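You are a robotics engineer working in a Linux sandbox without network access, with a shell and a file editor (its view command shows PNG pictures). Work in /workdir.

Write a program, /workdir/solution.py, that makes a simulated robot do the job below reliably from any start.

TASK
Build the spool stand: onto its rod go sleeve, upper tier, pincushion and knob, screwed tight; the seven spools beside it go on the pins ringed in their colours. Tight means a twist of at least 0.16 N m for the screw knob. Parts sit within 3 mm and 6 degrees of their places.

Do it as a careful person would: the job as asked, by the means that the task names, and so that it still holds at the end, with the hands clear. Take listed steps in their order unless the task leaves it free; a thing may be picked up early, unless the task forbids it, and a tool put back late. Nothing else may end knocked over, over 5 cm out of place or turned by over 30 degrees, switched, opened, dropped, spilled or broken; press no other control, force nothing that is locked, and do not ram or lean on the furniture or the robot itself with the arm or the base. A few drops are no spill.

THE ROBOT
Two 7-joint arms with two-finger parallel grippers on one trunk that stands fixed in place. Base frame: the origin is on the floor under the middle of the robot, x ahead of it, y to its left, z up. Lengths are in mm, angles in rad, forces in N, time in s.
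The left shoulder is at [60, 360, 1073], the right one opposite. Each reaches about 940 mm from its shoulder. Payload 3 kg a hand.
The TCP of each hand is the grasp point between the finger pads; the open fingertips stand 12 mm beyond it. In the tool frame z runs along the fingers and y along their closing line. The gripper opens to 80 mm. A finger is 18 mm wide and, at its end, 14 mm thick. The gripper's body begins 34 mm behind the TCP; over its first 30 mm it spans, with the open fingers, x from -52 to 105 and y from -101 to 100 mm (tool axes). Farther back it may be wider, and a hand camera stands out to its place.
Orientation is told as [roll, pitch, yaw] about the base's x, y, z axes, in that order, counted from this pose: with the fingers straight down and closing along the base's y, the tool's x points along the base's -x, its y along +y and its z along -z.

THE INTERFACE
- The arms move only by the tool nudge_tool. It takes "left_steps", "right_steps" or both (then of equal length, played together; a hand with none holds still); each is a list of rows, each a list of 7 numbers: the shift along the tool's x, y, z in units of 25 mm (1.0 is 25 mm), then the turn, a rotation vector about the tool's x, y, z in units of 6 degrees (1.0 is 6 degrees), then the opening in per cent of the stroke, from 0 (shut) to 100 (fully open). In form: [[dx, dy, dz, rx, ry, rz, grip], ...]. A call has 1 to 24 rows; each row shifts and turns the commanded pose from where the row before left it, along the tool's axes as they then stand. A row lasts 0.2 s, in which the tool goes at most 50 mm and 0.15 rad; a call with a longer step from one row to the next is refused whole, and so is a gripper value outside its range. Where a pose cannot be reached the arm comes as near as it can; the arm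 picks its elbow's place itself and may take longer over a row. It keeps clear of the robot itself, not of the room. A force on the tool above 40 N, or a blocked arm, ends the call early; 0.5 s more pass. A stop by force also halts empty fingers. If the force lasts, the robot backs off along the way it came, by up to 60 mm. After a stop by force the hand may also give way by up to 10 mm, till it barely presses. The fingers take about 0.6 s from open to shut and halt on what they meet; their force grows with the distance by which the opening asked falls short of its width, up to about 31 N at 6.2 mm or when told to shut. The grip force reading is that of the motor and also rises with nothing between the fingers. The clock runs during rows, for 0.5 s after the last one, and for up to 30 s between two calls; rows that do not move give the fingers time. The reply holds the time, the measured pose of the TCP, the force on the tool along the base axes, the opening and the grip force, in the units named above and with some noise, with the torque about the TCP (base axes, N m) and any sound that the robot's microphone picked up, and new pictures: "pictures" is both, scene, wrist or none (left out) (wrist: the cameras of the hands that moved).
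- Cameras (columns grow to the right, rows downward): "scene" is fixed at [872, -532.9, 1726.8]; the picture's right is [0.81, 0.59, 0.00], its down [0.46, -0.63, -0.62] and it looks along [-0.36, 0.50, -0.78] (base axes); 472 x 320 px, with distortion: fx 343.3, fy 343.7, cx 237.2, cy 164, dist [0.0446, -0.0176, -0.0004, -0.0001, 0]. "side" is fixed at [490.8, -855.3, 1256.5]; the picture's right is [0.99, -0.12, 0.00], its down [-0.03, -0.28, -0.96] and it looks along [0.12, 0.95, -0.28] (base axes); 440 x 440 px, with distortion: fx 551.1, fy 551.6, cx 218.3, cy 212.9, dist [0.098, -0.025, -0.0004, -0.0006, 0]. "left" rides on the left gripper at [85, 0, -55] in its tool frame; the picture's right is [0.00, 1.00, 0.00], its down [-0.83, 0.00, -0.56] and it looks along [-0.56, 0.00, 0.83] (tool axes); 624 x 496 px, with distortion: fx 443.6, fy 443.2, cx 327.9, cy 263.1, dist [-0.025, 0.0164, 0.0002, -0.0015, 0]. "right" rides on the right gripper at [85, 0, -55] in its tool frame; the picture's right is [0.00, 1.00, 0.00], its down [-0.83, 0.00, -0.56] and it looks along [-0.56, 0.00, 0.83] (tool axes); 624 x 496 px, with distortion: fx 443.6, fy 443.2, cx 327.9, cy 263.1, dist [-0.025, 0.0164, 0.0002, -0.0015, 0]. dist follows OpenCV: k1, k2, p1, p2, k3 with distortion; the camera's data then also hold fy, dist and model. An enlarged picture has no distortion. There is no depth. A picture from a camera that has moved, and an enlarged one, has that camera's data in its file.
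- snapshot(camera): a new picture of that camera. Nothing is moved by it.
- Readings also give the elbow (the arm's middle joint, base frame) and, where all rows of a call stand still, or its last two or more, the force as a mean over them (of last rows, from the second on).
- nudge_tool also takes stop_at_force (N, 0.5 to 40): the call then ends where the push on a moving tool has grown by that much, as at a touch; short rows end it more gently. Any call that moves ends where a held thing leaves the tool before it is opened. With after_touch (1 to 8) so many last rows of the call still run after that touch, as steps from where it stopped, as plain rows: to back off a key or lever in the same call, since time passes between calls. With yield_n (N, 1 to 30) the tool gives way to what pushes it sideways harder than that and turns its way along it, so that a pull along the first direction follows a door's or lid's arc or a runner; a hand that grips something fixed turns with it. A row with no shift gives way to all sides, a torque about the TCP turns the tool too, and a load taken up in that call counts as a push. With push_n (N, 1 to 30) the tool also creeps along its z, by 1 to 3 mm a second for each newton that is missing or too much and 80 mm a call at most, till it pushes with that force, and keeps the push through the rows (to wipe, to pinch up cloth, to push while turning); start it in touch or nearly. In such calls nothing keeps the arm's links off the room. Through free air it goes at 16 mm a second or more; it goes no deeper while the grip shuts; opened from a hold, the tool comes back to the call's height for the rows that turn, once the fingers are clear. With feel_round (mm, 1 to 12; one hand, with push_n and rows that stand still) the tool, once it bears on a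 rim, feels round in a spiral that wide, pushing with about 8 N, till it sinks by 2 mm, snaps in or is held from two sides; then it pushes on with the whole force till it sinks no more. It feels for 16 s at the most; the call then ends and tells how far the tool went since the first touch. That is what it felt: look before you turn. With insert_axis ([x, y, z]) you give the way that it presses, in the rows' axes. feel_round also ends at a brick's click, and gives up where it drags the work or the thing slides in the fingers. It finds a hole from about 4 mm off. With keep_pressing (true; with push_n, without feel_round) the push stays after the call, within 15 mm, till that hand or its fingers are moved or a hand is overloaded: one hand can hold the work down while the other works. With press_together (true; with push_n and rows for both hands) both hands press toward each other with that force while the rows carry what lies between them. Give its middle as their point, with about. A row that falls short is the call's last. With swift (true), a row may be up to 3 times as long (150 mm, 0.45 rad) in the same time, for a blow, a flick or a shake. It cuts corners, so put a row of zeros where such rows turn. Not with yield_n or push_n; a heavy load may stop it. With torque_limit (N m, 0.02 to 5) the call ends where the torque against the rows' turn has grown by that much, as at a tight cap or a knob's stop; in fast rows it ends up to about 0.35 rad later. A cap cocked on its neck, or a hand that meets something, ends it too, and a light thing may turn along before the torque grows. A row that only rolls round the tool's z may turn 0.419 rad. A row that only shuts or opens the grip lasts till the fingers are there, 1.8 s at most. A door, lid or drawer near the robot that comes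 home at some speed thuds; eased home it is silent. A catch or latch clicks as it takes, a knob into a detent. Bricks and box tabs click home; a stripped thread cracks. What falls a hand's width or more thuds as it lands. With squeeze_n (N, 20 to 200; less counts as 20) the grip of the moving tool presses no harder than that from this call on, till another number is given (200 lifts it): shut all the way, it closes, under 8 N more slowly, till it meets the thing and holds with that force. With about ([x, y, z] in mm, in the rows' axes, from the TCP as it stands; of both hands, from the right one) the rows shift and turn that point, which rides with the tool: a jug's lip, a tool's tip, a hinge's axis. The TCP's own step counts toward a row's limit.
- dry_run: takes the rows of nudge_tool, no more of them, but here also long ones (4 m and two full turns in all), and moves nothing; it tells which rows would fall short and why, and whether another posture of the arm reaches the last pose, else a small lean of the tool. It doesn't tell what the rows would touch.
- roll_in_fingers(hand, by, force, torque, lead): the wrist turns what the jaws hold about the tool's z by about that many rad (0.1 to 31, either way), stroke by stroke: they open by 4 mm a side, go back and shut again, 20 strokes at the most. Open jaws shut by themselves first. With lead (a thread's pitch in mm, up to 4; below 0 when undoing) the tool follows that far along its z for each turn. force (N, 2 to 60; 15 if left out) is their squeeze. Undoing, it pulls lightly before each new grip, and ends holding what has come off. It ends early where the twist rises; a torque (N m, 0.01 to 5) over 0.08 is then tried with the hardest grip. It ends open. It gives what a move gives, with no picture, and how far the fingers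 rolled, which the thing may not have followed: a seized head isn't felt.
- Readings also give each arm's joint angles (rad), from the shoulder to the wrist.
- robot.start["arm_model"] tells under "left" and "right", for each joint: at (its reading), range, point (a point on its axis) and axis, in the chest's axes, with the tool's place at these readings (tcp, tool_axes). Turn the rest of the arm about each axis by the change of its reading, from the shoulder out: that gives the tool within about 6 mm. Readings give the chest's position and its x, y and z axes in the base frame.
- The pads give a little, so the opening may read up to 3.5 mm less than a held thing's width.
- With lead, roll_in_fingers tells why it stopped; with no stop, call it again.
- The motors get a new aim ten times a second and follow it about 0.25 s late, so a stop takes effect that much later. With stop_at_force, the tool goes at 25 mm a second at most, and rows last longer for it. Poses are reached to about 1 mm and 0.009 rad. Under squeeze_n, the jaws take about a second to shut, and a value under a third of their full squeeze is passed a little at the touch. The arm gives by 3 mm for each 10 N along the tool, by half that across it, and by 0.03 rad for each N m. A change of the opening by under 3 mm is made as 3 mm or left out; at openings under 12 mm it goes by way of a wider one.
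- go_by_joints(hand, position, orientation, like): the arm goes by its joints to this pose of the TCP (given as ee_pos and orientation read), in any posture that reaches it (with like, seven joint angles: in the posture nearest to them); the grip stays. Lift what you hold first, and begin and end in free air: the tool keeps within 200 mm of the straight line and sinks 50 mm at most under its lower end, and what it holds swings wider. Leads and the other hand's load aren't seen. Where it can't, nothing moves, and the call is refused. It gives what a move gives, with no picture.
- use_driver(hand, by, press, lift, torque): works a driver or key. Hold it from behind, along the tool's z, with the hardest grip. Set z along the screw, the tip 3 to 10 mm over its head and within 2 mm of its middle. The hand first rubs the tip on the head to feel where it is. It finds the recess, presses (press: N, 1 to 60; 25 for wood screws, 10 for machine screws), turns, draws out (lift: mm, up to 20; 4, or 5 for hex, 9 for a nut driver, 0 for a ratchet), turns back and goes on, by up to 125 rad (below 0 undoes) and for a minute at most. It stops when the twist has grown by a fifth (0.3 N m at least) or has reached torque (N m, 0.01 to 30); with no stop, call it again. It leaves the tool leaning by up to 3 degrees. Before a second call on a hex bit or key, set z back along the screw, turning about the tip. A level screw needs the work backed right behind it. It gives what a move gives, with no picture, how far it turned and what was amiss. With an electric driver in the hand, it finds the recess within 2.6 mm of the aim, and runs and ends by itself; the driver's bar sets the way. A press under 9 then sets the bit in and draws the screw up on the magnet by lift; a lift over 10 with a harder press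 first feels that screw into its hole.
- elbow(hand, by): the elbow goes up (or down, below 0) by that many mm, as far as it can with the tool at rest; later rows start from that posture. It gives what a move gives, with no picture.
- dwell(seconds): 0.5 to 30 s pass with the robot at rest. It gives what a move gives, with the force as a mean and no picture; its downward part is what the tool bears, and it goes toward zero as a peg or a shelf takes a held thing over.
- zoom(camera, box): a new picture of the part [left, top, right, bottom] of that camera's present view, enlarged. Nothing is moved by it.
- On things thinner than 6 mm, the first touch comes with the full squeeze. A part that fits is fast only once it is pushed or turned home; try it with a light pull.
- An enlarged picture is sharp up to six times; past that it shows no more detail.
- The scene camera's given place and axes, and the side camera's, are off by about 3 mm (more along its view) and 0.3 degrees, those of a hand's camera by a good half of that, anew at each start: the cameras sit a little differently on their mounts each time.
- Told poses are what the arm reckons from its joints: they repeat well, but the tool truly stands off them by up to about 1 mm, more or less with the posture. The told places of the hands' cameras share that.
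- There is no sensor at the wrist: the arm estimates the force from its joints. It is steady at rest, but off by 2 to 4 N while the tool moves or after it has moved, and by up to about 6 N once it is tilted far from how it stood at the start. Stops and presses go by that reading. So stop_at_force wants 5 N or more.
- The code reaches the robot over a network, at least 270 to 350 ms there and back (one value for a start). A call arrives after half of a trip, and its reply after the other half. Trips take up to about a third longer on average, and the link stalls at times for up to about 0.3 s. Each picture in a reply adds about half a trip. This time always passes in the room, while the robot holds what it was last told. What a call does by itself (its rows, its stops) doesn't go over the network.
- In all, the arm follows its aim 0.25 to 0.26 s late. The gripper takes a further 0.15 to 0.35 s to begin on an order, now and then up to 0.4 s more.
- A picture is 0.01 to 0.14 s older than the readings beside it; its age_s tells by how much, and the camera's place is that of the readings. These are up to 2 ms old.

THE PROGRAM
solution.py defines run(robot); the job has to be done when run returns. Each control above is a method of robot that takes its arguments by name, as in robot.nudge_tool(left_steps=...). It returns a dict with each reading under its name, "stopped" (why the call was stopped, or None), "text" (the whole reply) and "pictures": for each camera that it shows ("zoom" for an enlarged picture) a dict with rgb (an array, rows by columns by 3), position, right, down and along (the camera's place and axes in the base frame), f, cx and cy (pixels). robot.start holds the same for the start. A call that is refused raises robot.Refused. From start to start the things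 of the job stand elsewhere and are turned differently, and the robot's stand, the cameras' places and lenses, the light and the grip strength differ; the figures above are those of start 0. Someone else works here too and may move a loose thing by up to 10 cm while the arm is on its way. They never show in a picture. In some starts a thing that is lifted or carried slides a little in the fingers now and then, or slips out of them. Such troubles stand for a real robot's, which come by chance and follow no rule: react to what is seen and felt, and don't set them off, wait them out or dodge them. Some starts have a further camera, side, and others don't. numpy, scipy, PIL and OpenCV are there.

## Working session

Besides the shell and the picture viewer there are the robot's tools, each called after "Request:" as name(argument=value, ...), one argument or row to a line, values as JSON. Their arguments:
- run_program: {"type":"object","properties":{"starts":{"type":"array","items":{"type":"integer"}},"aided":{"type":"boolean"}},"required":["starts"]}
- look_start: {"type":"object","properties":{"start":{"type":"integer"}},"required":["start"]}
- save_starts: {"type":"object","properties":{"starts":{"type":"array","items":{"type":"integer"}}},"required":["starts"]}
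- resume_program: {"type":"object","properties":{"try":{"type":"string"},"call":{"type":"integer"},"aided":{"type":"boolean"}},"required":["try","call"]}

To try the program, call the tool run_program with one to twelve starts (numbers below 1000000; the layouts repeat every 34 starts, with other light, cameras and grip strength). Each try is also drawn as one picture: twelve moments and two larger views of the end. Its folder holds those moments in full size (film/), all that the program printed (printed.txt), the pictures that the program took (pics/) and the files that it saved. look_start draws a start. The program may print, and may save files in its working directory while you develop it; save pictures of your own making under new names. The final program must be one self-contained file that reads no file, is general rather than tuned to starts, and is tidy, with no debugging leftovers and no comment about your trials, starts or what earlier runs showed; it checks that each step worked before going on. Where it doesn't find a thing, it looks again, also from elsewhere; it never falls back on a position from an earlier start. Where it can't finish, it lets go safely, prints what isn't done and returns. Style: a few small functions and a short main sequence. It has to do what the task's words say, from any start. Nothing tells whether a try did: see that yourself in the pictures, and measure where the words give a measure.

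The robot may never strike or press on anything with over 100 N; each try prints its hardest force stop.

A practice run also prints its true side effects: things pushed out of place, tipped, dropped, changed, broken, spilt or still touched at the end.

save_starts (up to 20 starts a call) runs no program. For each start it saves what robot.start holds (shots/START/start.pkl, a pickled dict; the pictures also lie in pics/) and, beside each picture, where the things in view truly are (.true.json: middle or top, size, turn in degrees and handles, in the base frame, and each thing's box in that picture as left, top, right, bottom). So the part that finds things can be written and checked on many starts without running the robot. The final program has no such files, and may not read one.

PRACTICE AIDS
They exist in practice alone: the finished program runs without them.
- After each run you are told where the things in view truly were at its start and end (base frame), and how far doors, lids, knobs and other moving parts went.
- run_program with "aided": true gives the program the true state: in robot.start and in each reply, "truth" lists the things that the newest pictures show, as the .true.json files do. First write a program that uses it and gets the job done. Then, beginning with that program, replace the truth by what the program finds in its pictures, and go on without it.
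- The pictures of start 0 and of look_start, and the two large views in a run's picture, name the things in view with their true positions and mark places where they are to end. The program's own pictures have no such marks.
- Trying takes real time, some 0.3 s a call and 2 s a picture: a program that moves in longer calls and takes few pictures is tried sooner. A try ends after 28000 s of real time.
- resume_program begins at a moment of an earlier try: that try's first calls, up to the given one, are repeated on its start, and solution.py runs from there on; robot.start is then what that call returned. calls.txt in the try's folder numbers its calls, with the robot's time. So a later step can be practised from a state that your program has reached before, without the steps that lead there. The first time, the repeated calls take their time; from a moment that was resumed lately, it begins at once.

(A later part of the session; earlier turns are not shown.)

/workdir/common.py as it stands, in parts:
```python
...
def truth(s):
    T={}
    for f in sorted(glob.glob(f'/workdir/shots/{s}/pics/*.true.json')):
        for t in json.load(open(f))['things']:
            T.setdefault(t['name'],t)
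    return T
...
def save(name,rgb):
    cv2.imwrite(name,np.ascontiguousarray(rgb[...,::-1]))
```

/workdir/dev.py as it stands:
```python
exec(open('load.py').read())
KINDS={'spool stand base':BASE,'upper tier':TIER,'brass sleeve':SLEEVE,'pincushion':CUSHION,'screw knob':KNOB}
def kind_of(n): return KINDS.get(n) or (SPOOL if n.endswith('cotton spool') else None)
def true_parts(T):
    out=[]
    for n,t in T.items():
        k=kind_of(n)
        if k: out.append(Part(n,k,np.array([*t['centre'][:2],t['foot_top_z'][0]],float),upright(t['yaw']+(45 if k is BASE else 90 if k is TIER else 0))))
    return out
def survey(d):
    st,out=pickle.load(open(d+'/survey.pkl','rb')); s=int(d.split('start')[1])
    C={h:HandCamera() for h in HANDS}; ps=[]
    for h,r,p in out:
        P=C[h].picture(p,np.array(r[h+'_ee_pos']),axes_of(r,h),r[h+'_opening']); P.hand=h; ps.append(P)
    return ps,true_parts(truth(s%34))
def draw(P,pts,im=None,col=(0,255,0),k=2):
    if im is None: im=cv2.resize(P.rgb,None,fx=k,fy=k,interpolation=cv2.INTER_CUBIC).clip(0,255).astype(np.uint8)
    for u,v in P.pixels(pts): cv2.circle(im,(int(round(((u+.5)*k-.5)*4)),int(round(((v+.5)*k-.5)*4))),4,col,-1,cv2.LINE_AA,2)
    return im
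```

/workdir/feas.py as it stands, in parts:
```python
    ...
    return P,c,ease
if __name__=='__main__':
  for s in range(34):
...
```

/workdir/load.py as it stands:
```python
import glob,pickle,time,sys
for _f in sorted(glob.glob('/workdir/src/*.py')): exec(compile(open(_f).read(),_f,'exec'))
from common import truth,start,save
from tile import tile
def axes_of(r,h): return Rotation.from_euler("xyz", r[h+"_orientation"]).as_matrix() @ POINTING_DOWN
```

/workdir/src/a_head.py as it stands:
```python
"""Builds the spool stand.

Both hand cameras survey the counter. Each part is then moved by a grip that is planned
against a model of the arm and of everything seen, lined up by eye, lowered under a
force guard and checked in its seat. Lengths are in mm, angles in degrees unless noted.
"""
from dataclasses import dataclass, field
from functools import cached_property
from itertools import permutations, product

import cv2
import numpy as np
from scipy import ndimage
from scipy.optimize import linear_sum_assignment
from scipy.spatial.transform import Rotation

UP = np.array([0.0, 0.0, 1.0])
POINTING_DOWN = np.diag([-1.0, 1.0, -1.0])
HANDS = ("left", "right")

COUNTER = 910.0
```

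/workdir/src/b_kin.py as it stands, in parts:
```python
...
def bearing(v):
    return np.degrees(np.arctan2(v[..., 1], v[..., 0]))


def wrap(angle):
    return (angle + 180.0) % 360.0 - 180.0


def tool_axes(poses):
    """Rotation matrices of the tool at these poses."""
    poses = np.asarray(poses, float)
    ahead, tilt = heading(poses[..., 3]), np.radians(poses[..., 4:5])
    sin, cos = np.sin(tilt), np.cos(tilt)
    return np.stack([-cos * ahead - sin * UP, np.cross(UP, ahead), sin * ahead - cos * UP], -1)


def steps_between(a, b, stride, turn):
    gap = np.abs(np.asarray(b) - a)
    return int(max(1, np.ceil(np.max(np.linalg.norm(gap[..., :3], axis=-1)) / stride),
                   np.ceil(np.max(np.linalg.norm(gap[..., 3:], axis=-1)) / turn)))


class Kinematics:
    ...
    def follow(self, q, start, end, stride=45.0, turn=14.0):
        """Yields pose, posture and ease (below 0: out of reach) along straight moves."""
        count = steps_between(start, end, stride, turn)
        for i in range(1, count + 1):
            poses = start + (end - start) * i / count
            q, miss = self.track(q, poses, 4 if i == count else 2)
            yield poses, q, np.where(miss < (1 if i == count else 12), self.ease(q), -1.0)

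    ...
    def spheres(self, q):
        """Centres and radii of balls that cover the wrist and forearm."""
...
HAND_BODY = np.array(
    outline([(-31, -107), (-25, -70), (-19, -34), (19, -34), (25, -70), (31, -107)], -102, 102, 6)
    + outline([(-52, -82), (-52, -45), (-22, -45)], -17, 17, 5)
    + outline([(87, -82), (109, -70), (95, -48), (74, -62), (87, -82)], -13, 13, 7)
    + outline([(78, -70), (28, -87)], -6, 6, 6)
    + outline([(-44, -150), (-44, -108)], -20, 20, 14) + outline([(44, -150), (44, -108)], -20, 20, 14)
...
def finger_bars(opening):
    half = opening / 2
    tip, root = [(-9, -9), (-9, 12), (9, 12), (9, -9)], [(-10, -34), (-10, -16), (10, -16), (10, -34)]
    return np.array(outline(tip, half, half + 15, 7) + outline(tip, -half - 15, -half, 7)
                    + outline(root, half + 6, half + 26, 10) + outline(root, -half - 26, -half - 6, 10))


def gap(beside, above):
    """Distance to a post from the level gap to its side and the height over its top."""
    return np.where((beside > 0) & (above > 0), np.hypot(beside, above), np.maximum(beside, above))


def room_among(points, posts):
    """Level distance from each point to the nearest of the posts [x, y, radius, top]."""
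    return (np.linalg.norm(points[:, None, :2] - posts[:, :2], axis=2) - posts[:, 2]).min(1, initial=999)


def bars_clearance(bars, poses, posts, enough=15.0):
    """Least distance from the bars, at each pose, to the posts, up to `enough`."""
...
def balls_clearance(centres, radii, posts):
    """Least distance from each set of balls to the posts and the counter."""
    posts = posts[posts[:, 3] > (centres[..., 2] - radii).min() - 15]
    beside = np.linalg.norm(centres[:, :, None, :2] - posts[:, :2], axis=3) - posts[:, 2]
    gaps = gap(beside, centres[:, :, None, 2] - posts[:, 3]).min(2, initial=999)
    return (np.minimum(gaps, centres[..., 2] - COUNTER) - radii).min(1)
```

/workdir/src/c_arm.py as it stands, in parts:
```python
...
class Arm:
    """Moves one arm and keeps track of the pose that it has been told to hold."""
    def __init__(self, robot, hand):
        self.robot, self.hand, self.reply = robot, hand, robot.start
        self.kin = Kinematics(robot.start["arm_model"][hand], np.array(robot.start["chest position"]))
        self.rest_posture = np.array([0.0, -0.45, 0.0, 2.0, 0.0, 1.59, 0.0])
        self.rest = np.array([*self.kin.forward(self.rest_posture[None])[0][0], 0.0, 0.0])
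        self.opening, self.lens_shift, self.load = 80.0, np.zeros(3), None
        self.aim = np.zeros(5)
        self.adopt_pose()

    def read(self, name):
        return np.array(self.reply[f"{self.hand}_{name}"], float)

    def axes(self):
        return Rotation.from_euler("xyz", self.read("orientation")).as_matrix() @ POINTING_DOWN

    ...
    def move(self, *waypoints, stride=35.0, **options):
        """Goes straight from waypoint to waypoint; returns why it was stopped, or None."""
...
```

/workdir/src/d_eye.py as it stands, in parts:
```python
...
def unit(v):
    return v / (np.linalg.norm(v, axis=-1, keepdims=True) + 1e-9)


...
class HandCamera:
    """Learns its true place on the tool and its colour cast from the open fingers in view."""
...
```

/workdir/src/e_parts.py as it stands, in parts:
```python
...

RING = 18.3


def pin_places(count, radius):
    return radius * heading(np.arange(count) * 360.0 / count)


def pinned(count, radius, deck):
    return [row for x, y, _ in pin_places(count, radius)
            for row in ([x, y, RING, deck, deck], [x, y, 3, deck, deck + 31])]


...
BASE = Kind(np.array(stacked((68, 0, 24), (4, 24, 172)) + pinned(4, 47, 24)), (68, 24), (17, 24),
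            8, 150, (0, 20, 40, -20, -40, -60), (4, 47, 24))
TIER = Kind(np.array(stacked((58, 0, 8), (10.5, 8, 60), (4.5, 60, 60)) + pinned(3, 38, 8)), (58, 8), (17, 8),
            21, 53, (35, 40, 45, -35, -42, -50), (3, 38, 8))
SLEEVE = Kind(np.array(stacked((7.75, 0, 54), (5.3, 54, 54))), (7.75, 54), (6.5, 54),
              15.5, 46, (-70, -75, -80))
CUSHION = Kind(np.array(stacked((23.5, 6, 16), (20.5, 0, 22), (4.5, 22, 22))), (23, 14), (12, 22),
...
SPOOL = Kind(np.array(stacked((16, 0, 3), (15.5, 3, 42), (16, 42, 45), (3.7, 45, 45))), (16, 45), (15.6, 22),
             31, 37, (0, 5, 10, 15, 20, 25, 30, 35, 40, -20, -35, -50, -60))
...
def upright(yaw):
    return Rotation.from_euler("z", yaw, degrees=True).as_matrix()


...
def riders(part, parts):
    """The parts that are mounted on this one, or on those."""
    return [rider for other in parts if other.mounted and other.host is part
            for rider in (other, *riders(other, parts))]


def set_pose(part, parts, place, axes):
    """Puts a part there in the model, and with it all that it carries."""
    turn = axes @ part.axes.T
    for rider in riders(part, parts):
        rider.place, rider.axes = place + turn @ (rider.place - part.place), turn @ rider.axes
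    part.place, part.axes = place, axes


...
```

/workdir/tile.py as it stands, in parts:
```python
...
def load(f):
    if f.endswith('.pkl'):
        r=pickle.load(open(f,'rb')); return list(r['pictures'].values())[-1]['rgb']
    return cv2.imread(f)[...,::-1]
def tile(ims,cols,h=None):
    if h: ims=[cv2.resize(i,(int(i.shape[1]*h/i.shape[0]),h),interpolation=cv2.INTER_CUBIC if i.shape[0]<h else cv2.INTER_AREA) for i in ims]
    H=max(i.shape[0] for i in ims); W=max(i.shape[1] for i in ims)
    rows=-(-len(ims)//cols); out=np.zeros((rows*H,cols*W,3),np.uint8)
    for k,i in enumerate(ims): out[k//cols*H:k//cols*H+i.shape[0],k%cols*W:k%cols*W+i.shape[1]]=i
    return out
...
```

```bash
cd /workdir
cat > src/g_plan.py <<'E'


# ---------------------------------------------------------------- planning single moves

HOVER = 55.0       # height over a grip from which the hand looks, comes down and leaves
PLAY = 10.0        # how much wider than a part the fingers open
MARGIN = 10.0      # least room on the way between two places
TRUNK = np.array([[0.0, 0.0, 200.0, 1250.0]])


def raised(poses, height):
    return poses + height * np.eye(5)[2]


def posts_of(parts):
    posts = [np.zeros((0, 4))]
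    for part in parts:
        shape = part.kind.shape[part.kind.shape[:, 4] > part.kind.shape[:, 3]]
        tops = part.place + shape[:, [0, 1, 4]] @ part.axes.T
        posts.append(np.column_stack([tops[:, :2], shape[:, 2], tops[:, 2]]))
    return np.vstack(posts)


def hand_room(poses, kind, posts, loaded=False):
    """Room at each pose around a hand that is set for this kind of part, or holds one."""
    bars, tilt = np.vstack([HAND_BODY, finger_bars(kind.width + PLAY)]), np.radians(poses[:, 4:5])
    lowest = poses[:, 2] - (bars[:, 1] * np.cos(tilt) + bars[:, 0] * np.sin(tilt)).max(1)
    room = np.minimum(bars_clearance(bars, poses, posts), 3 * (lowest - COUNTER) - 6)
    if loaded:
        beside = np.linalg.norm(poses[:, None, :2] - posts[:, :2], axis=2) - posts[:, 2] - kind.radius
        room = np.minimum(room, gap(beside, poses[:, 2:3] - kind.hold - 3 - posts[:, 3]).min(1))
    return room


def arm_room(arm, q, posts):
    return balls_clearance(*arm.kin.spheres(q), np.vstack([posts, TRUNK]))


def route(arm, q, start, goal, kind, posts, loaded=False):
    """The lowest clear way up, across and down to the goal: its waypoints and the last posture."""
    ways = []
    for up, down, back in product(*[(0, 25, 55, 95, 145, 205)] * 2, (0, 70, 150)):
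        a, b = raised(start, up), raised(goal, down)
        via = (a + b) / 2
        via[:2] -= back * unit(via[:2] - arm.kin.shoulder[:2])
        via[2] = max(a[2], b[2])
        ways.append([start, a, via, b, goal])
    ways = np.array(ways)
    ways = ways[np.argsort(np.linalg.norm(np.diff(ways[..., :3], axis=1), axis=2).sum(1) + 0.5 * ways[:, 2, 2])]

    def is_clear(way):
        poses = np.vstack([np.linspace(a, b, steps_between(a, b, 8, 4) + 1) for a, b in zip(way[1:3], way[2:4])])
        return all(hand_room(some, kind, posts, loaded).min() > MARGIN for some in (way[1:4], poses))

    for batch in np.split(ways, [6, 20, 50]):
        batch = batch[[is_clear(way) for way in batch]]
        postures, sound = np.tile(q, (len(batch), 1)), np.ones(len(batch), bool)
        for leg in range(4 if len(batch) else 0):
            for _, postures, ease in arm.kin.follow(postures, batch[:, leg], batch[:, leg + 1], 30, 10):
                sound &= (ease > 0) & (arm_room(arm, postures, posts) > (MARGIN if leg in (1, 2) else 0))
        if sound.any():
            return batch[sound][0, 1:], postures[sound][0]
    return None


@dataclass
class Site:
    """A place where a part is taken or left."""
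    foot: np.ndarray
    rise: float = HOVER       # how far over it the part comes and goes
    host: Part = None
    turn: float = None        # by how much the part should be turned on its way here


def stances(arm, kind, site, posts, own=()):
    """The grips of a part at this site that the arm reaches with room to spare, and their costs."""
    screwed = kind is KNOB and site.host
    yaw, tilt = np.array(list(product(np.arange(-255.0, 256.0, 7.5), (0,) if screwed else kind.tilts))).T
    hold = np.maximum(kind.hold, 5 + 12 * np.cos(np.radians(tilt)) + 9 * np.abs(np.sin(np.radians(tilt))))
    poses = np.column_stack([site.foot + hold[:, None] * UP, yaw, tilt])
    poses = poses[np.linalg.norm(poses[:, :3] - 200 * tool_axes(poses)[..., 2] - arm.kin.shoulder, axis=1) < 830]
    room = hand_room(poses, kind, posts)
    keep = (room > 2.5) & (hand_room(poses, kind, posts_of(own)) > 1.5)
    poses, room = poses[keep], room[keep]
    if not len(poses) or (screwed and room.min() < 6):
        return poses[:0], room[:0]
    q, ease, high = np.tile(arm.rest_posture, (len(poses), 1)), 9.0, raised(poses, site.rise)
    for start, end in ((arm.rest, high), (high, poses)):
        for _, q, spare in arm.kin.follow(q, start, end):
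            ease = np.minimum(ease, spare)
    room = np.minimum(room, arm_room(arm, q, posts) - 2)
    cost = (np.maximum(12 - room, 0) ** 2 / 10 + 12 * np.maximum(0.35 - ease, 0) + np.abs(poses[:, 3]) / 200
            + np.abs(poses[:, 4]) / 40 + (poses[:, 4] < 0))
    keep = (room > 2.5) & (ease > 0.08)
    return poses[keep], cost[keep]


@dataclass
class Move:
    arm: Arm
    part: Part
    site: Site
    take: np.ndarray
    leave: np.ndarray
    cost: float


def pairings(arm, part, site, takes, leaves):
    """For each tilt the cheapest pair of grips; a steady tilt keeps the part upright."""
    (take, take_cost), (leave, leave_cost) = takes, leaves
    turn = leave[:, 3] - take[:, 3:4]
    cost = take_cost[:, None] + leave_cost + np.abs(turn) / 200
    if site.turn is not None:
        period = 120 if part.kind is TIER else 360
        cost += (wrap((turn - site.turn) * 360 / period) * period / 360 / (20 if part.kind is TIER else 1)) ** 2
    for tilt in np.intersect1d(take[:, 4], leave[:, 4]):
        costs = np.where((take[:, 4:] == tilt) & (leave[:, 4] == tilt), cost, np.inf)
        i, j = np.unravel_index(np.argmin(costs), costs.shape)
        if costs[i, j] < 50:
            yield Move(arm, part, site, take[i], leave[j], costs[i, j])


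def rehearse(move, posts):
    """Whether there is a way from rest to the part and on to its new site."""
    arm, kind, over_part = move.arm, move.part.kind, raised(move.take, HOVER)
    there = route(arm, arm.rest_posture, arm.rest, over_part, kind, np.vstack([posts, posts_of([move.part])]))
    return bool(there and route(arm, there[1], over_part, raised(move.leave, move.site.rise), kind, posts, True))
E
cat > scenes.py <<'E'
exec(open('dev.py').read())
def short(n): return {'spool stand base':'base','upper tier':'tier','brass sleeve':'sleeve','screw knob':'knob'}.get(n,n.replace('cotton ',''))
for s in range(34):
    T=truth(s); j=[t for n,t in T.items() if 'pump' in n]; c=[t for n,t in T.items() if 'crank' in n]
    print(s,T['spool stand base']['centre'][:2],j[0]['centre'][:2] if j else None,c[0]['centre'][:2] if c else None,len(T), np.round(start(s)['left_ee_pos']))
E
python scenes.py; ls runs/*/scene.pkl
```

```text
0 [690.0, 30.0] [920.0, 130.0] [825.0, 380.0] 16 [ 539.  185. 1175.]
1 [690.0, -70.0] [920.0, 30.0] [825.0, 280.0] 16 [ 598.  212. 1251.]
2 [642.0, -70.0] [920.0, 30.0] [825.0, 280.0] 15 [ 556.  157. 1243.]
3 [606.0, -73.0] [920.0, 30.0] [825.0, 280.0] 16 [ 638.  220. 1230.]
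4 [724.0, 31.0] None None 16 [ 501.  212. 1227.]
5 [777.0, -75.0] None [825.0, 280.0] 15 [ 522.  236. 1209.]
6 [725.0, -118.0] None None 16 [ 495.  142. 1263.]
7 [663.0, 26.0] None [825.0, 380.0] 16 [ 498.  330. 1175.]
8 [643.0, -47.0] [920.0, 30.0] [825.0, 280.0] 16 [ 616.  311. 1170.]
9 [803.0, -115.0] None None 12 [ 461.  150. 1255.]
10 [707.0, 38.0] None None 16 [ 468.  257. 1224.]
11 [672.0, -46.0] None None 14 [ 498.  210. 1231.]
12 [644.0, 28.0] [920.0, 130.0] [825.0, 380.0] 16 [ 500.  217. 1190.]
13 [712.0, -193.0] [920.0, -70.0] [825.0, 180.0] 15 [ 590.  174. 1263.]
14 [779.0, -12.0] None None 16 [ 496.  302. 1205.]
15 [638.0, -146.0] [920.0, -20.0] [825.0, 230.0] 16 [ 586.  249. 1172.]
16 [750.0, -34.0] None None 15 [ 498.  255. 1223.]
17 [667.0, -54.0] [920.0, 30.0] [825.0, 280.0] 15 [ 510.  136. 1186.]
18 [745.0, -84.0] None [875.0, 280.0] 14 [ 579.  248. 1187.]
19 [733.0, 23.0] None None 13 [ 522.  292. 1234.]
20 [725.0, -122.0] None [875.0, 230.0] 13 [ 535.  176. 1217.]
21 [504.0, 408.0] [629.0, 672.0] None 16 [ 438.  491. 1253.]
22 [780.0, -133.0] [970.0, -20.0] [875.0, 230.0] 16 [ 587.  171. 1171.]
23 [640.0, 20.0] None None 16 [ 535.  269. 1240.]
24 [764.0, 14.0] None [825.0, 330.0] 16 [ 567.  315. 1235.]
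25 [673.0, -74.0] [920.0, 30.0] [825.0, 280.0] 16 [ 609.  261. 1242.]
26 [687.0, -8.0] None None 16 [ 544.  154. 1260.]
27 [753.0, -125.0] [970.0, -20.0] [875.0, 230.0] 16 [ 652.  231. 1233.]
28 [690.0, -120.0] [920.0, -20.0] [825.0, 230.0] 16 [ 609.  107. 1164.]
29 [753.0, 29.0] None None 16 [ 474.  283. 1245.]
30 [763.0, -215.0] None None 12 [ 483.   44. 1231.]
31 [792.0, -84.0] None [875.0, 230.0] 13 [ 506.  187. 1179.]
32 [794.0, 80.0] None None 15 [ 486.  227. 1186.]
33 [729.0, -5.0] None [825.0, 330.0] 16 [ 483.  242. 1199.]
runs/010_start0/scene.pkl
runs/010_start14/scene.pkl
runs/010_start16/scene.pkl
runs/010_start20/scene.pkl
runs/010_start29/scene.pkl
runs/010_start7/scene.pkl
runs/011_start36/scene.pkl
runs/011_start43/scene.pkl
runs/011_start55/scene.pkl
runs/011_start58/scene.pkl
runs/011_start64/scene.pkl
runs/011_start65/scene.pkl
```

```bash
cd /workdir && cat > src/h_order.py <<'E'


# ---------------------------------------------------------------- choosing the next move

def seat_of(part):
    """Where a part belongs. The tier is turned so that one of its pins faces the robot."""
    foot = part.host.place + part.host.axes @ part.seat
    turn = bearing(-foot) - bearing(part.axes[:, 0]) if part.kind is TIER else None
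    if part.kind is SPOOL:
        return Site(foot, PIN_LENGTH + 12, part.host, turn)
    return Site(foot, BASE.height - part.seat[2] + 12, part.host, turn)


def next_part(parts):
    """The part whose turn it is: the tier covers the lower pins, and far pins come first."""
    def spools(host):
        return sorted((part for part in parts.values() if part.kind is SPOOL and part.host is parts[host]),
                      key=lambda spool: -np.linalg.norm(seat_of(spool).foot))
    order = [parts["sleeve"], *spools("base"), parts["tier"], *spools("tier"), parts["pincushion"], parts["knob"]]
    return next((part for part in order if not part.mounted), None)


def outlook(parts, clutter, base_site=None):
    """Builds the stand in thought: for each loose part its seat, and what is in the way by then."""
    parts, ahead = {name: replace(part) for name, part in parts.items()}, {}
    for part in parts.values():
        part.host = part.host and parts[part.host.name]
    base = parts["base"]
    if base_site:
        set_pose(base, parts.values(), base_site.foot, upright(base_site.turn) @ base.axes)
    while part := next_part(parts):
        seat = seat_of(part)
        ahead[part.name] = seat, np.vstack([clutter, posts_of([base, *riders(base, parts.values())])])
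        part.place, part.axes, part.mounted = seat.foot, upright(seat.turn or 0) @ part.axes, True
    return ahead


class Planner:
    """Knows the parts, the clutter and the free spots of the counter, and picks the moves."""

    def __init__(self, arms, parts, clutter, spots):
        self.arms, self.parts, self.clutter, self.spots = arms, parts, clutter, spots

    def posts(self, *left_out):
        return np.vstack([self.clutter, posts_of(part for part in self.parts.values() if part not in left_out)])

    def loose(self):
        return [part for part in self.parts.values() if part.host and not part.mounted]

    def grips(self, part, site, posts, own=()):
        return [stances(arm, part.kind, site, posts, own) for arm in self.arms]

    def takes(self, part, posts):
        return self.grips(part, Site(part.place), posts, [part])

    def moves(self, part, site, takes, leaves):
        return [move for arm, *grips in zip(self.arms, takes, leaves) for move in pairings(arm, part, site, *grips)]

    def first_sound(self, moves):
        ranked = sorted(moves, key=lambda move: move.cost)[:8]
        return next((move for move in ranked if rehearse(move, self.posts(move.part))), None)

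    def direct(self, part, site):
        posts = self.posts(part)
        if site.host or room_among(site.foot[None], posts)[0] > part.kind.radius + MARGIN:
            return self.first_sound(self.moves(part, site, self.takes(part, posts), self.grips(part, site, posts)))
        return None

    def free_spots(self, part):
        """Spots for a part, the roomiest and nearest to the robot first, well apart."""
        room = np.minimum(self.spots[:, 2], room_among(self.spots, self.posts(part))) - part.kind.radius
        merit = np.where(room > 22, np.minimum(room, 60) - 0.2 * np.linalg.norm(self.spots[:, :2], axis=1), -np.inf)
        while np.isfinite(merit.max(initial=-np.inf)):
            spot = self.spots[np.argmax(merit), :2]
            merit[np.linalg.norm(self.spots[:, :2] - spot, axis=1) < 55] = -np.inf
            yield np.array([*spot, COUNTER])

    def park(self, part, in_the_way=lambda part: False):
        """A move to a free spot from which the part can go on to its seat."""
        posts, (seat, posts_then) = self.posts(part), outlook(self.parts, self.clutter)[part.name]
        takes, moves = self.takes(part, posts), []
        if not any(len(cost) for _, cost in takes):
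            return None
        leaves = self.grips(part, seat, posts_then)
        for count, spot in enumerate(self.free_spots(part)):
            if count > 12 and moves:
                break
            if not in_the_way(replace(part, place=spot)):
                there = self.grips(part, Site(spot), np.vstack([posts, posts_then[len(self.clutter):]]))
                onward = [move.cost for move in self.moves(part, seat, there, leaves)]
                moves += [replace(move, cost=move.cost + min(onward))
                          for move in self.moves(part, Site(spot), takes, there) if onward]
        return self.first_sound(moves)

    def clear_way(self, part, site, depth=2):
        """Parks a loose part that is in the way of the best grips of this one."""
        fixed = self.posts(part, *self.loose())
        takes = self.takes(part, fixed)
        wanted = [(move.cost, [move.take, move.leave]) for move in
                  (self.moves(part, site, takes, self.grips(part, site, fixed)) if site else [])]
        wanted += [(cost + 20, [pose]) for poses, costs in takes for pose, cost in zip(poses, costs)]
        options = []
        for cost, poses in wanted:
            def in_the_way(other, poses=np.array(poses)):
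                return hand_room(poses, part.kind, posts_of([other]), len(poses) > 1, floor=False).min() < MARGIN
            blockers = [other for other in self.loose() if other is not part and in_the_way(other)]
            options += [(cost + 8 * len(blockers), other, in_the_way) for other in blockers]
        tried = set()
        for _, other, in_the_way in sorted(options, key=lambda option: option[0]):
            if other not in tried:
                tried.add(other)
                if move := self.park(other, in_the_way) or (depth > 1 and self.clear_way(other, None, depth - 1)):
                    return move
        return None

    def hardest_seat(self, base_site=None):
        """The cost of the best grip at the seat where it is highest."""
        worst = 0.0
        for name, (seat, posts) in reversed(outlook(self.parts, self.clutter, base_site).items()):
            worst = max(worst, min(cost.min(initial=99) for _, cost in self.grips(self.parts[name], seat, posts)))
            if worst == 99:
                break
        return worst

    def base_site(self):
        """A place for the base a little nearer, where some seat is out of reach as it stands."""
        base = self.parts["base"]
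        if self.hardest_seat() < 99:
            return None
        toward = [unit((arm.kin.shoulder - base.place) * [1, 1, 0]) for arm in self.arms]
        sites = [Site(base.place + BASE_SHIFT * unit(way), 5.0, None, turn)
                 for way in (*toward, sum(toward)) for turn in (0.0, -22.5, 22.5)]
        return min(sites, key=lambda site: self.hardest_seat(site) + abs(site.turn) / 20)

    def rescue(self, part):
        """Parks a part that the growing stand would put out of reach."""
        ahead = outlook(self.parts, self.clutter)
        for other in self.loose():
            near = np.linalg.norm(other.place - self.parts["base"].place) < 250
            if near and other is not part and not any(len(cost) for _, cost in self.takes(other, ahead[other.name][1])):
                if move := self.park(other) or (part.kind is TIER and self.clear_way(other, None)):
                    return move
        return None

    def next_move(self):
        part = next_part(self.parts)
        if part.kind is SLEEVE and (site := self.base_site()):
            return self.direct(self.parts["base"], site) or self.clear_way(self.parts["base"], site)
        seat = seat_of(part)
        return self.rescue(part) or self.direct(part, seat) or self.park(part) or self.clear_way(part, seat)
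E
python - <<'E'
import re
p='/workdir/src/a_head.py'; s=open(p).read()
s=s.replace('import dataclass, field','import dataclass, field, replace').replace('permutations, product','product')
open(p,'w').write(s)
p='/workdir/src/e_parts.py'; s=open(p).read()
s=s.replace('RING = 18.3\n','RING = 18.3\nPIN_LENGTH = 31.0\n').replace('deck + 31]','deck + PIN_LENGTH]')
s=s.replace('21, 53, (35, 40, 45, -35, -42, -50)','21, 53, (35, 40, 45, -35, -42, -50, 0, 20)')
s=s.replace('15.5, 46, (-70, -75, -80))','15.5, 46, (-70, -75, -80, 0, 15, 30, -20, -35, -50))')
open(p,'w').write(s)
p='/workdir/src/g_plan.py'; s=open(p).read()
s=s.replace('posts, loaded=False):\n    """Room','posts, loaded=False, floor=True):\n    """Room').replace('3 * (lowest - COUNTER) - 6)','3 * (lowest - COUNTER) - 6 if floor else 99)')
s=s.replace('TRUNK =','BASE_SHIFT = 40.0\nTRUNK =')
open(p,'w').write(s)
p='/workdir/src/c_arm.py'; s=open(p).read()
s=s.replace('self.opening, self.lens_shift, self.load = 80.0, np.zeros(3), None','self.opening, self.camera = 80.0, HandCamera()')
open(p,'w').write(s)
E
cat > plan_test.py <<'E'
exec(open('dev.py').read())
import types,os
def short(n): return {'spool stand base':'base','upper tier':'tier','brass sleeve':'sleeve','screw knob':'knob'}.get(n,n.replace('cotton ',''))
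SC={int(f.split('start')[1].split('/')[0])%34:f for f in sorted(glob.glob('runs/*/scene.pkl'))}
def scene(s):
    T=truth(s); parts={short(p.name):p for p in true_parts(T)}
    for n,p in parts.items(): p.name=n
    level=24
    for n in ('sleeve','tier','pincushion','knob'):
        parts[n].host,parts[n].seat=parts['base'],level*UP; level+=parts[n].kind.height
    for i,c in enumerate(('red','blue','yellow','white','green','orange','purple')):
        h=parts['base' if i<4 else 'tier']; sp=parts[c+' spool']; sp.host=h; sp.seat=pin_places(*h.kind.pins[:2])[i%4]+h.kind.pins[2]*UP
    if s in SC: posts,spots=pickle.load(open(SC[s],'rb'))
    else:
        posts,spots=pickle.load(open(SC[0],'rb')); b=parts['base'].place
        c=[t for n,t in T.items() if 'crank' in n]
        d=np.array(c[0]['centre'][:2])-[825,380] if c else np.array([50*(b[0]>720),np.round((b[1]-30)/50)*50])
        posts[:,:2]+=d; spots[:,:2]+=d
        posts=posts[np.array([room_among(np.array([p.place for p in parts.values()]),q[None]).min()>22 for q in posts])]
    robot=types.SimpleNamespace(start=start(s))
    return Planner([Arm(robot,h) for h in HANDS],parts,posts,spots)
def apply(P,m):
    set_pose(m.part,P.parts.values(),m.site.foot,upright(m.leave[3]-m.take[3])@m.part.axes); m.part.mounted=bool(m.site.host)
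if __name__=='__main__':
  for s in map(int,sys.argv[1:]):
    P=scene(s); t=time.time(); line=[]
    for i in range(22):
        if not next_part(P.parts): break
        m=P.next_move()
        if not m: line.append('FAIL '+next_part(P.parts).name); break
        line.append('%s%s:%s%d(%.0f)'%('' if m.site.host else '*',m.part.name[:4],m.arm.hand[0].upper(),m.take[4],m.cost))
        apply(P,m)
    print(s,'S' if s in SC else 'g','%.0fs'%(time.time()-t),' '.join(line),flush=True)
E
export OMP_NUM_THREADS=1; timeout 550 python plan_test.py 0 1 2 3
```

```text
0 S 23s *oran:L0(0) *base:L0(0) *base:L0(0) *red :L0(2) *base:L0(0) *base:L0(0) *base:L0(0) *base:L0(0) *base:L0(0) *base:L0(0) *base:R0(0) *base:R20(2) *base:R20(2) *base:R20(2) *base:R20(3) *base:R20(3) *base:R-40(4) *base:R-60(5) FAIL sleeve
1 g 17s *base:R0(0) *base:L0(0) *red :L0(2) *base:L0(0) *base:L0(0) *base:L0(0) *base:L0(0) *base:L0(0) *base:L0(0) *base:L0(0) *base:L0(0) *base:L0(2) *base:R20(2) *base:R20(3) *base:R20(3) *base:R20(3) *base:R-20(4) *base:R-60(5) FAIL sleeve
2 S 12s *base:L0(0) *base:L0(0) *base:L0(0) *base:L0(0) *base:L0(0) *base:L0(0) *base:L0(0) *base:L0(0) *base:L0(0) *base:L0(2) *base:R20(2) *base:R20(3) *base:R20(3) *base:R20(3) *base:R-20(4) *base:R-60(5) *base:R-60(13) FAIL sleeve
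3 g 10s *base:L0(0) *base:L0(0) *base:L0(0) *base:L0(0) *base:L0(0) *base:L0(0) *base:L0(0) *base:L0(0) *base:L0(1) *base:R20(2) *base:R20(3) *base:R20(3) *base:R20(3) *base:R20(3) *base:R-40(4) *base:R-60(6) FAIL sleeve
```

```bash
cd /workdir && cat > t3.py <<'E'
exec(open('plan_test.py').read().split("if __name__")[0])
for s in map(int,sys.argv[1:]):
    P=scene(s); t=time.time(); o=[]
    for n,(seat,posts) in outlook(P.parts,P.clutter).items():
        g=P.grips(P.parts[n],seat,posts)
        o.append(n[:4]+' '+'/'.join('%.0f'%c.min(initial=99) for _,c in g))
    print(s,P.parts['base'].place[:2],' | '.join(o),'%.1fs'%(time.time()-t))
E
export OMP_NUM_THREADS=1; python t3.py 0 1 2 3
```

```text
0 [690.  30.] slee 4/4 | blue 1/12 | red  5/1 | yell 0/0 | whit 1/1 | tier 3/3 | oran 0/0 | purp 0/3 | gree 1/1 | pinc 0/0 | knob 99/99 1.7s
1 [690. -70.] slee 4/4 | red  99/1 | blue 1/3 | whit 0/0 | yell 1/1 | tier 3/3 | oran 11/0 | purp 1/0 | gree 1/1 | pinc 0/0 | knob 99/99 1.6s
2 [642. -70.] slee 4/4 | whit 1/1 | yell 7/1 | red  0/0 | blue 1/1 | tier 3/3 | purp 0/0 | oran 1/0 | gree 1/1 | pinc 0/0 | knob 99/99 1.9s
3 [606. -73.] slee 4/4 | red  1/1 | whit 3/1 | blue 0/0 | yell 1/1 | tier 3/3 | purp 0/0 | oran 0/0 | gree 1/1 | pinc 0/0 | knob 99/99 1.7s
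```

```bash
cd /workdir && python - <<'E'
p='/workdir/src/g_plan.py'; s=open(p).read()
s=s.replace('''    keep = (room > 2.5) & (hand_room(poses, kind, posts_of(own)) > 1.5)
    poses, room = poses[keep], room[keep]
    if not len(poses) or (screwed and room.min() < 6):
        return poses[:0], room[:0]
''','''    keep = ((room.min(initial=99) if screwed else room) > 2.5) & (hand_room(poses, kind, posts_of(own)) > 1.5)
    poses, room = poses[keep], room[keep]
    if not len(poses):
        return poses, room
''')
open(p,'w').write(s)
E
export OMP_NUM_THREADS=1; (timeout 570 python plan_test.py $(seq 0 16) > o1.txt 2>&1 &) ; timeout 570 python plan_test.py $(seq 17 33) > o2.txt 2>&1; sleep 5; cat o1.txt o2.txt
```

```text
0 S 15s slee:R-70(7) blue:L10(1) red :R10(1) yell:L10(0) whit:R40(3) tier:L45(5) gree:L0(0) oran:L0(1) purp:L20(3) pinc:R0(1) FAIL knob
1 g 26s *slee:R30(10) slee:L-70(7) red :R10(1) blue:L10(1) whit:L10(0) yell:L25(1) tier:R45(6) gree:L25(2) purp:R25(2) oran:L20(1) pinc:R0(1) knob:R0(6)
2 S 6s slee:R-70(13) FAIL white spool
3 g 14s slee:R-70(8) red :L10(1) whit:L5(5) blue:L10(1) yell:L10(1) tier:R45(5) gree:L0(1) oran:L0(1) purp:L30(2) pinc:R0(1) knob:R0(6)
4 g 19s slee:L-70(8) blue:L10(3) red :R10(1) yell:L10(1) whit:L25(1) tier:L45(6) gree:L10(10) oran:L0(1) purp:L20(1) pinc:R10(1) *knob:R0(8) knob:L0(6)
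5 g 34s *slee:R0(7) *base:R20(1) slee:R-70(7) FAIL blue spool
6 g 42s slee:R-70(7) yell:R10(1) *blue:R5(1) *whit:R35(8) whit:L30(3) blue:R10(1) red :L25(2) tier:R45(5) purp:R0(1) oran:R0(1) gree:L20(1) pinc:R0(1) knob:R0(6)
7 S 22s slee:R-70(8) blue:R10(2) yell:L10(1) red :L10(1) whit:L25(1) tier:R45(6) gree:L0(0) oran:L0(1) purp:L20(1) pinc:L0(1) knob:R0(6)
8 g 18s slee:R-70(8) red :R10(1) blue:L10(2) whit:L10(0) yell:L10(1) tier:R45(6) oran:L25(2) gree:L0(1) purp:L0(2) pinc:L0(1) knob:R0(6)
9 S 219s *base:R20(1) slee:R-70(7) *blue:L0(3) *blue:L0(3) *blue:L0(3) *blue:L0(3) *blue:L0(3) *blue:L0(3) *blue:L0(3) *blue:L0(3) *blue:L0(3) *blue:L0(3) *blue:L0(3) *blue:L0(3) *blue:L0(3) *blue:L0(3) *blue:L0(3) *blue:L0(3) *blue:L0(3) *blue:L0(3) *blue:L0(3) *blue:L0(3)
10 g 7s slee:R-70(8) red :R25(2) blue:L35(10) FAIL white spool
11 g 19s *slee:R30(15) slee:R-70(7) yell:R10(2) whit:L10(10) blue:L10(1) red :L25(1) tier:R45(5) gree:L25(2) purp:L5(3) oran:L20(1) pinc:R0(1) knob:R0(6)
12 g 20s slee:L-70(8) blue:L10(2) yell:L10(1) red :L10(1) whit:L25(1) tier:R45(6) gree:L0(1) oran:L0(1) purp:L20(1) pinc:R0(1) *knob:R30(10) knob:R0(6)
13 g 16s slee:R-70(8) yell:R10(1) whit:R10(3) blue:R10(1) red :L25(2) tier:R45(5) purp:R0(0) oran:R0(1) gree:L25(1) pinc:R0(1) knob:R0(6)
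17 g 18s slee:R-70(8) red :R10(1) blue:L15(2) whit:L10(1) yell:L25(1) tier:R45(6) gree:L5(3) oran:L0(0) purp:L20(1) pinc:R0(1) knob:L0(6)
18 g 16s slee:R-70(7) blue:R30(3) yell:L25(3) red :L15(1) whit:L10(1) tier:R45(6) purp:R25(2) gree:L40(4) oran:L20(1) pinc:R0(1) knob:R0(6)
19 g 29s *slee:R30(9) slee:R-70(7) blue:L10(1) red :R35(3) yell:L10(1) whit:L25(2) tier:R45(6) gree:L10(10) oran:L0(1) purp:L20(1) pinc:R10(1) knob:L0(7)
20 S 20s *slee:R15(8) slee:R-70(7) whit:R30(3) red :L30(3) yell:L15(1) blue:R10(7) tier:R45(6) FAIL green spool
21 S 19s *slee:L0(9) slee:L-70(7) whit:L10(1) yell:L30(3) red :L15(5) FAIL blue spool
22 g 63s slee:R-70(7) blue:R40(4) yell:R-50(14) red :R10(1) whit:L25(1) tier:R45(6) *gree:L-35(13) gree:R10(10) purp:R25(2) oran:R25(1) pinc:R10(1) *knob:R0(10) *knob:L0(10) *knob:L0(10) *knob:L0(10) *knob:L0(10) *knob:L0(10) *knob:L0(10) *knob:L0(10) *knob:L0(10) *knob:L0(10) *knob:L0(10)
23 g 17s slee:L-70(16) whit:L10(2) red :L10(1) yell:L10(1) blue:L25(1) tier:L45(5) gree:L0(1) purp:L0(0) oran:L20(1) pinc:R0(1) knob:L0(6)
24 S 51s *base:L20(1) slee:R-70(7) *yell:L0(2) yell:R10(2) whit:L15(9) blue:L10(1) red :L25(1) tier:L45(6) gree:R25(2) oran:L0(1) purp:L20(2) pinc:L20(2) *knob:R0(9) knob:L0(7)
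25 g 27s *slee:L0(8) slee:L-70(7) blue:R10(1) yell:L10(1) red :L10(1) whit:L25(2) tier:R45(5) gree:R25(2) oran:L0(1) purp:L20(2) pinc:R0(1) knob:R0(6)
26 g 26s *slee:L30(18) slee:L-70(7) red :L10(1) whit:L-50(22) blue:L10(1) yell:L25(2) tier:R45(6) oran:L25(2) gree:R25(2) purp:L20(1) pinc:R0(1) knob:R0(6)
27 g 23s slee:R-70(8) *blue:R40(22) blue:L-60(14) red :R10(1) yell:L10(1) whit:R25(1) tier:R45(6) gree:R-60(9) oran:R0(2) purp:L20(1) pinc:R0(1) knob:R0(6)
28 g 17s slee:R-70(7) red :R10(1) blue:L20(5) whit:L10(1) yell:L25(1) tier:R45(5) gree:R25(2) oran:L25(2) purp:L20(1) pinc:R0(1) knob:R0(12)
29 S 45s *blue:L0(4) *base:L20(1) slee:R-70(7) blue:L10(1) red :R20(2) yell:L10(0) whit:L10(2) tier:R45(6) gree:L0(2) oran:L0(1) purp:L20(1) pinc:L20(2) FAIL knob
30 S 13s slee:R-70(8) whit:R30(9) red :R10(6) yell:R10(1) blue:R10(1) tier:R45(5) oran:R0(1) purp:R5(4) gree:R25(1) pinc:R0(1) knob:R0(6)
31 S 24s *base:R20(1) slee:R-70(7) blue:R25(2) yell:L40(10) red :R10(0) whit:L10(1) tier:R45(6) oran:R10(10) FAIL green spool
32 g 24s *base:L20(1) slee:R-70(8) whit:L-60(16) yell:L30(12) red :L10(1) blue:L10(1) tier:R45(6) gree:L10(10) oran:L0(1) purp:L20(1) pinc:R30(2) *knob:R0(8) knob:L0(6)
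33 g 58s slee:R-70(8) red :R20(4) *blue:L0(14) blue:L-60(14) whit:L10(0) yell:L25(1) tier:R45(5) gree:R35(3) oran:L0(2) purp:L20(1) pinc:L10(1) *knob:R0(10) *knob:L0(10) *knob:L0(10) *knob:L0(10) *knob:L0(10) *knob:L0(10) *knob:L0(10) *knob:L0(10) *knob:L0(10) *knob:L0(10) *knob:L0(10)
```

```bash
cd /workdir && cat > t4.py <<'E'
exec(open('plan_test.py').read().split("if __name__")[0])
def topview(P,poses=(),k=1.3):
    im=np.zeros((int(620*k),int(900*k),3),np.uint8); b=P.parts['base'].place
    M=upright(-45) if b[1]>300 else np.eye(3)
    def uv(p): q=M@[p[0],p[1],0]; return (int(k*(450-q[1])),int(k*(1080-q[0])))
    for s_ in P.spots: cv2.circle(im,uv(s_),2,(90,90,90),-1)
    ps=P.posts()
    for p in ps[np.argsort(ps[:,3])]: cv2.circle(im,uv(p),int(p[2]*k),tuple(int(x) for x in cv2.applyColorMap(np.uint8([[min(255,30+p[3]-910)]]),cv2.COLORMAP_JET)[0,0,::-1]),-1)
    for p in P.parts.values():
        if not p.mounted: cv2.putText(im,p.name[:4],uv(p.place),0,.7,(255,255,255),2)
    for q in poses:
        R=tool_axes(q)
        for x,z,a,b_ in HAND_BODY: cv2.line(im,uv(q[:3]+R@[x,a,z]),uv(q[:3]+R@[x,b_,z]),(255,255,255),1)
    return im
def summ(g): return ' '.join('%s[%s]'%(h[0],','.join('%d:%.0f'%(t,c[p[:,4]==t].min()) for t in np.unique(p[:,4]))) for h,(p,c) in zip(HANDS,g))
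if __name__=='__main__':
  ims=[]
  for s in map(int,sys.argv[1:]):
    P=scene(s); last=None
    while next_part(P.parts):
        m=P.next_move()
        if not m or (m.part is last and not m.site.host): break
        apply(P,m); last=m.part
    p=next_part(P.parts)
    if not p: print(s,'ok'); continue
    posts=P.posts(p); seat=seat_of(p)
    T=P.takes(p,posts); L=P.grips(p,seat,posts)
    print(s,p.name,p.place.round(),seat.foot.round(),'\n  takes',summ(T),'\n  leaves',summ(L))
    for m in sorted(P.moves(p,seat,T,L),key=lambda m:m.cost)[:3]:
        a=m.arm; r=route(a,a.rest_posture,a.rest,raised(m.take,HOVER),p.kind,P.posts())
        print('   ',a.hand,m.take.round(),m.leave.round(),bool(r),rehearse(m,posts))
    im=topview(P); cv2.putText(im,str(s),(10,50),0,1.5,(255,255,255),3); ims.append(im)
  save('v/a.png',tile(ims,3,400))
E
export OMP_NUM_THREADS=1; timeout 570 python t4.py 0 2 9 20 21 22 29 31 33
```

```text
0 knob [799.  47. 910.] [ 690.   30. 1070.] 
  takes l[] r[] 
  leaves l[0:5] r[0:5]
2 white spool [828.   6. 910.] [679. -41. 934.] 
  takes l[] r[] 
  leaves l[-60:7,-50:3,-35:2,-20:3,5:4,10:1,15:1,20:1,25:1,30:1,35:2,40:2] r[-60:10,-50:9,-35:3,-20:2,5:5,10:1,15:1,20:1,25:3,30:7,35:13]
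9 blue spool [ 630. -145.  910.] [ 808. -147.  934.] 
  takes l[-60:3,-50:3,-35:3,-20:2,0:0,5:0,10:0,15:0,20:0,25:1,30:1,35:1,40:1] r[-60:3,-50:3,-35:2,-20:2,0:0,5:0,10:0,15:0,20:0,25:1,30:1,35:1,40:1] 
  leaves l[] r[-60:7,-50:7,-35:5,-20:3,0:10,5:4,10:2,15:2,20:2,25:3,30:4,35:4,40:5]
    right [ 630. -145.  947.    0.   10.] [ 808. -147.  971.  105.   10.] True False
    right [ 630. -145.  947.    0.   15.] [ 808. -147.  971.  105.   15.] True False
    right [ 630. -145.  947.    0.   20.] [ 808. -147.  971.  105.   20.] True False
20 green spool [908.  95. 910.] [ 739. -157.  996.] 
  takes l[] r[] 
  leaves l[] r[-60:3,-50:3,-35:2,-20:2,0:0,5:2,10:5,15:4,20:1,25:1,30:1,35:1,40:1]
21 blue spool [575. 593. 910.] [496. 362. 934.] 
  takes l[] r[] 
  leaves l[-60:3,-50:3,-35:3,-20:2,0:9,5:3,10:2,15:2,20:2,25:1,30:2,35:2,40:3] r[-60:3,-50:3,-35:3,-20:3,20:2,25:1,30:1,35:1,40:1]
22 knob [652.  60. 910.] [ 780. -133. 1070.] 
  takes l[-40:3,-20:2,0:1,15:1,30:2] r[-40:3,-20:2,0:1,15:1,30:2] 
  leaves l[] r[0:7]
    right [652.  60. 927.   0.   0.] [ 780. -133. 1087.    0.    0.] True False
29 knob [886. -34. 910.] [ 717.   46. 1070.] 
  takes l[] r[] 
  leaves l[0:5] r[]
31 green spool [846. 204. 910.] [773. -98. 996.] 
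  takes l[] r[] 
  leaves l[] r[-60:3,-50:3,-35:2,-20:2,0:1,5:3,10:6,15:4,20:1,25:1,30:1,35:1,40:1]
33 knob [602.  60. 910.] [ 729.   -5. 1070.] 
  takes l[-40:3,-20:3,0:1,15:1,30:2] r[-40:3,-20:3,0:1,15:1,30:2] 
  leaves l[] r[0:7]
    right [602.  60. 927.   0.   0.] [ 729.   -5. 1087.    0.    0.] True False
```

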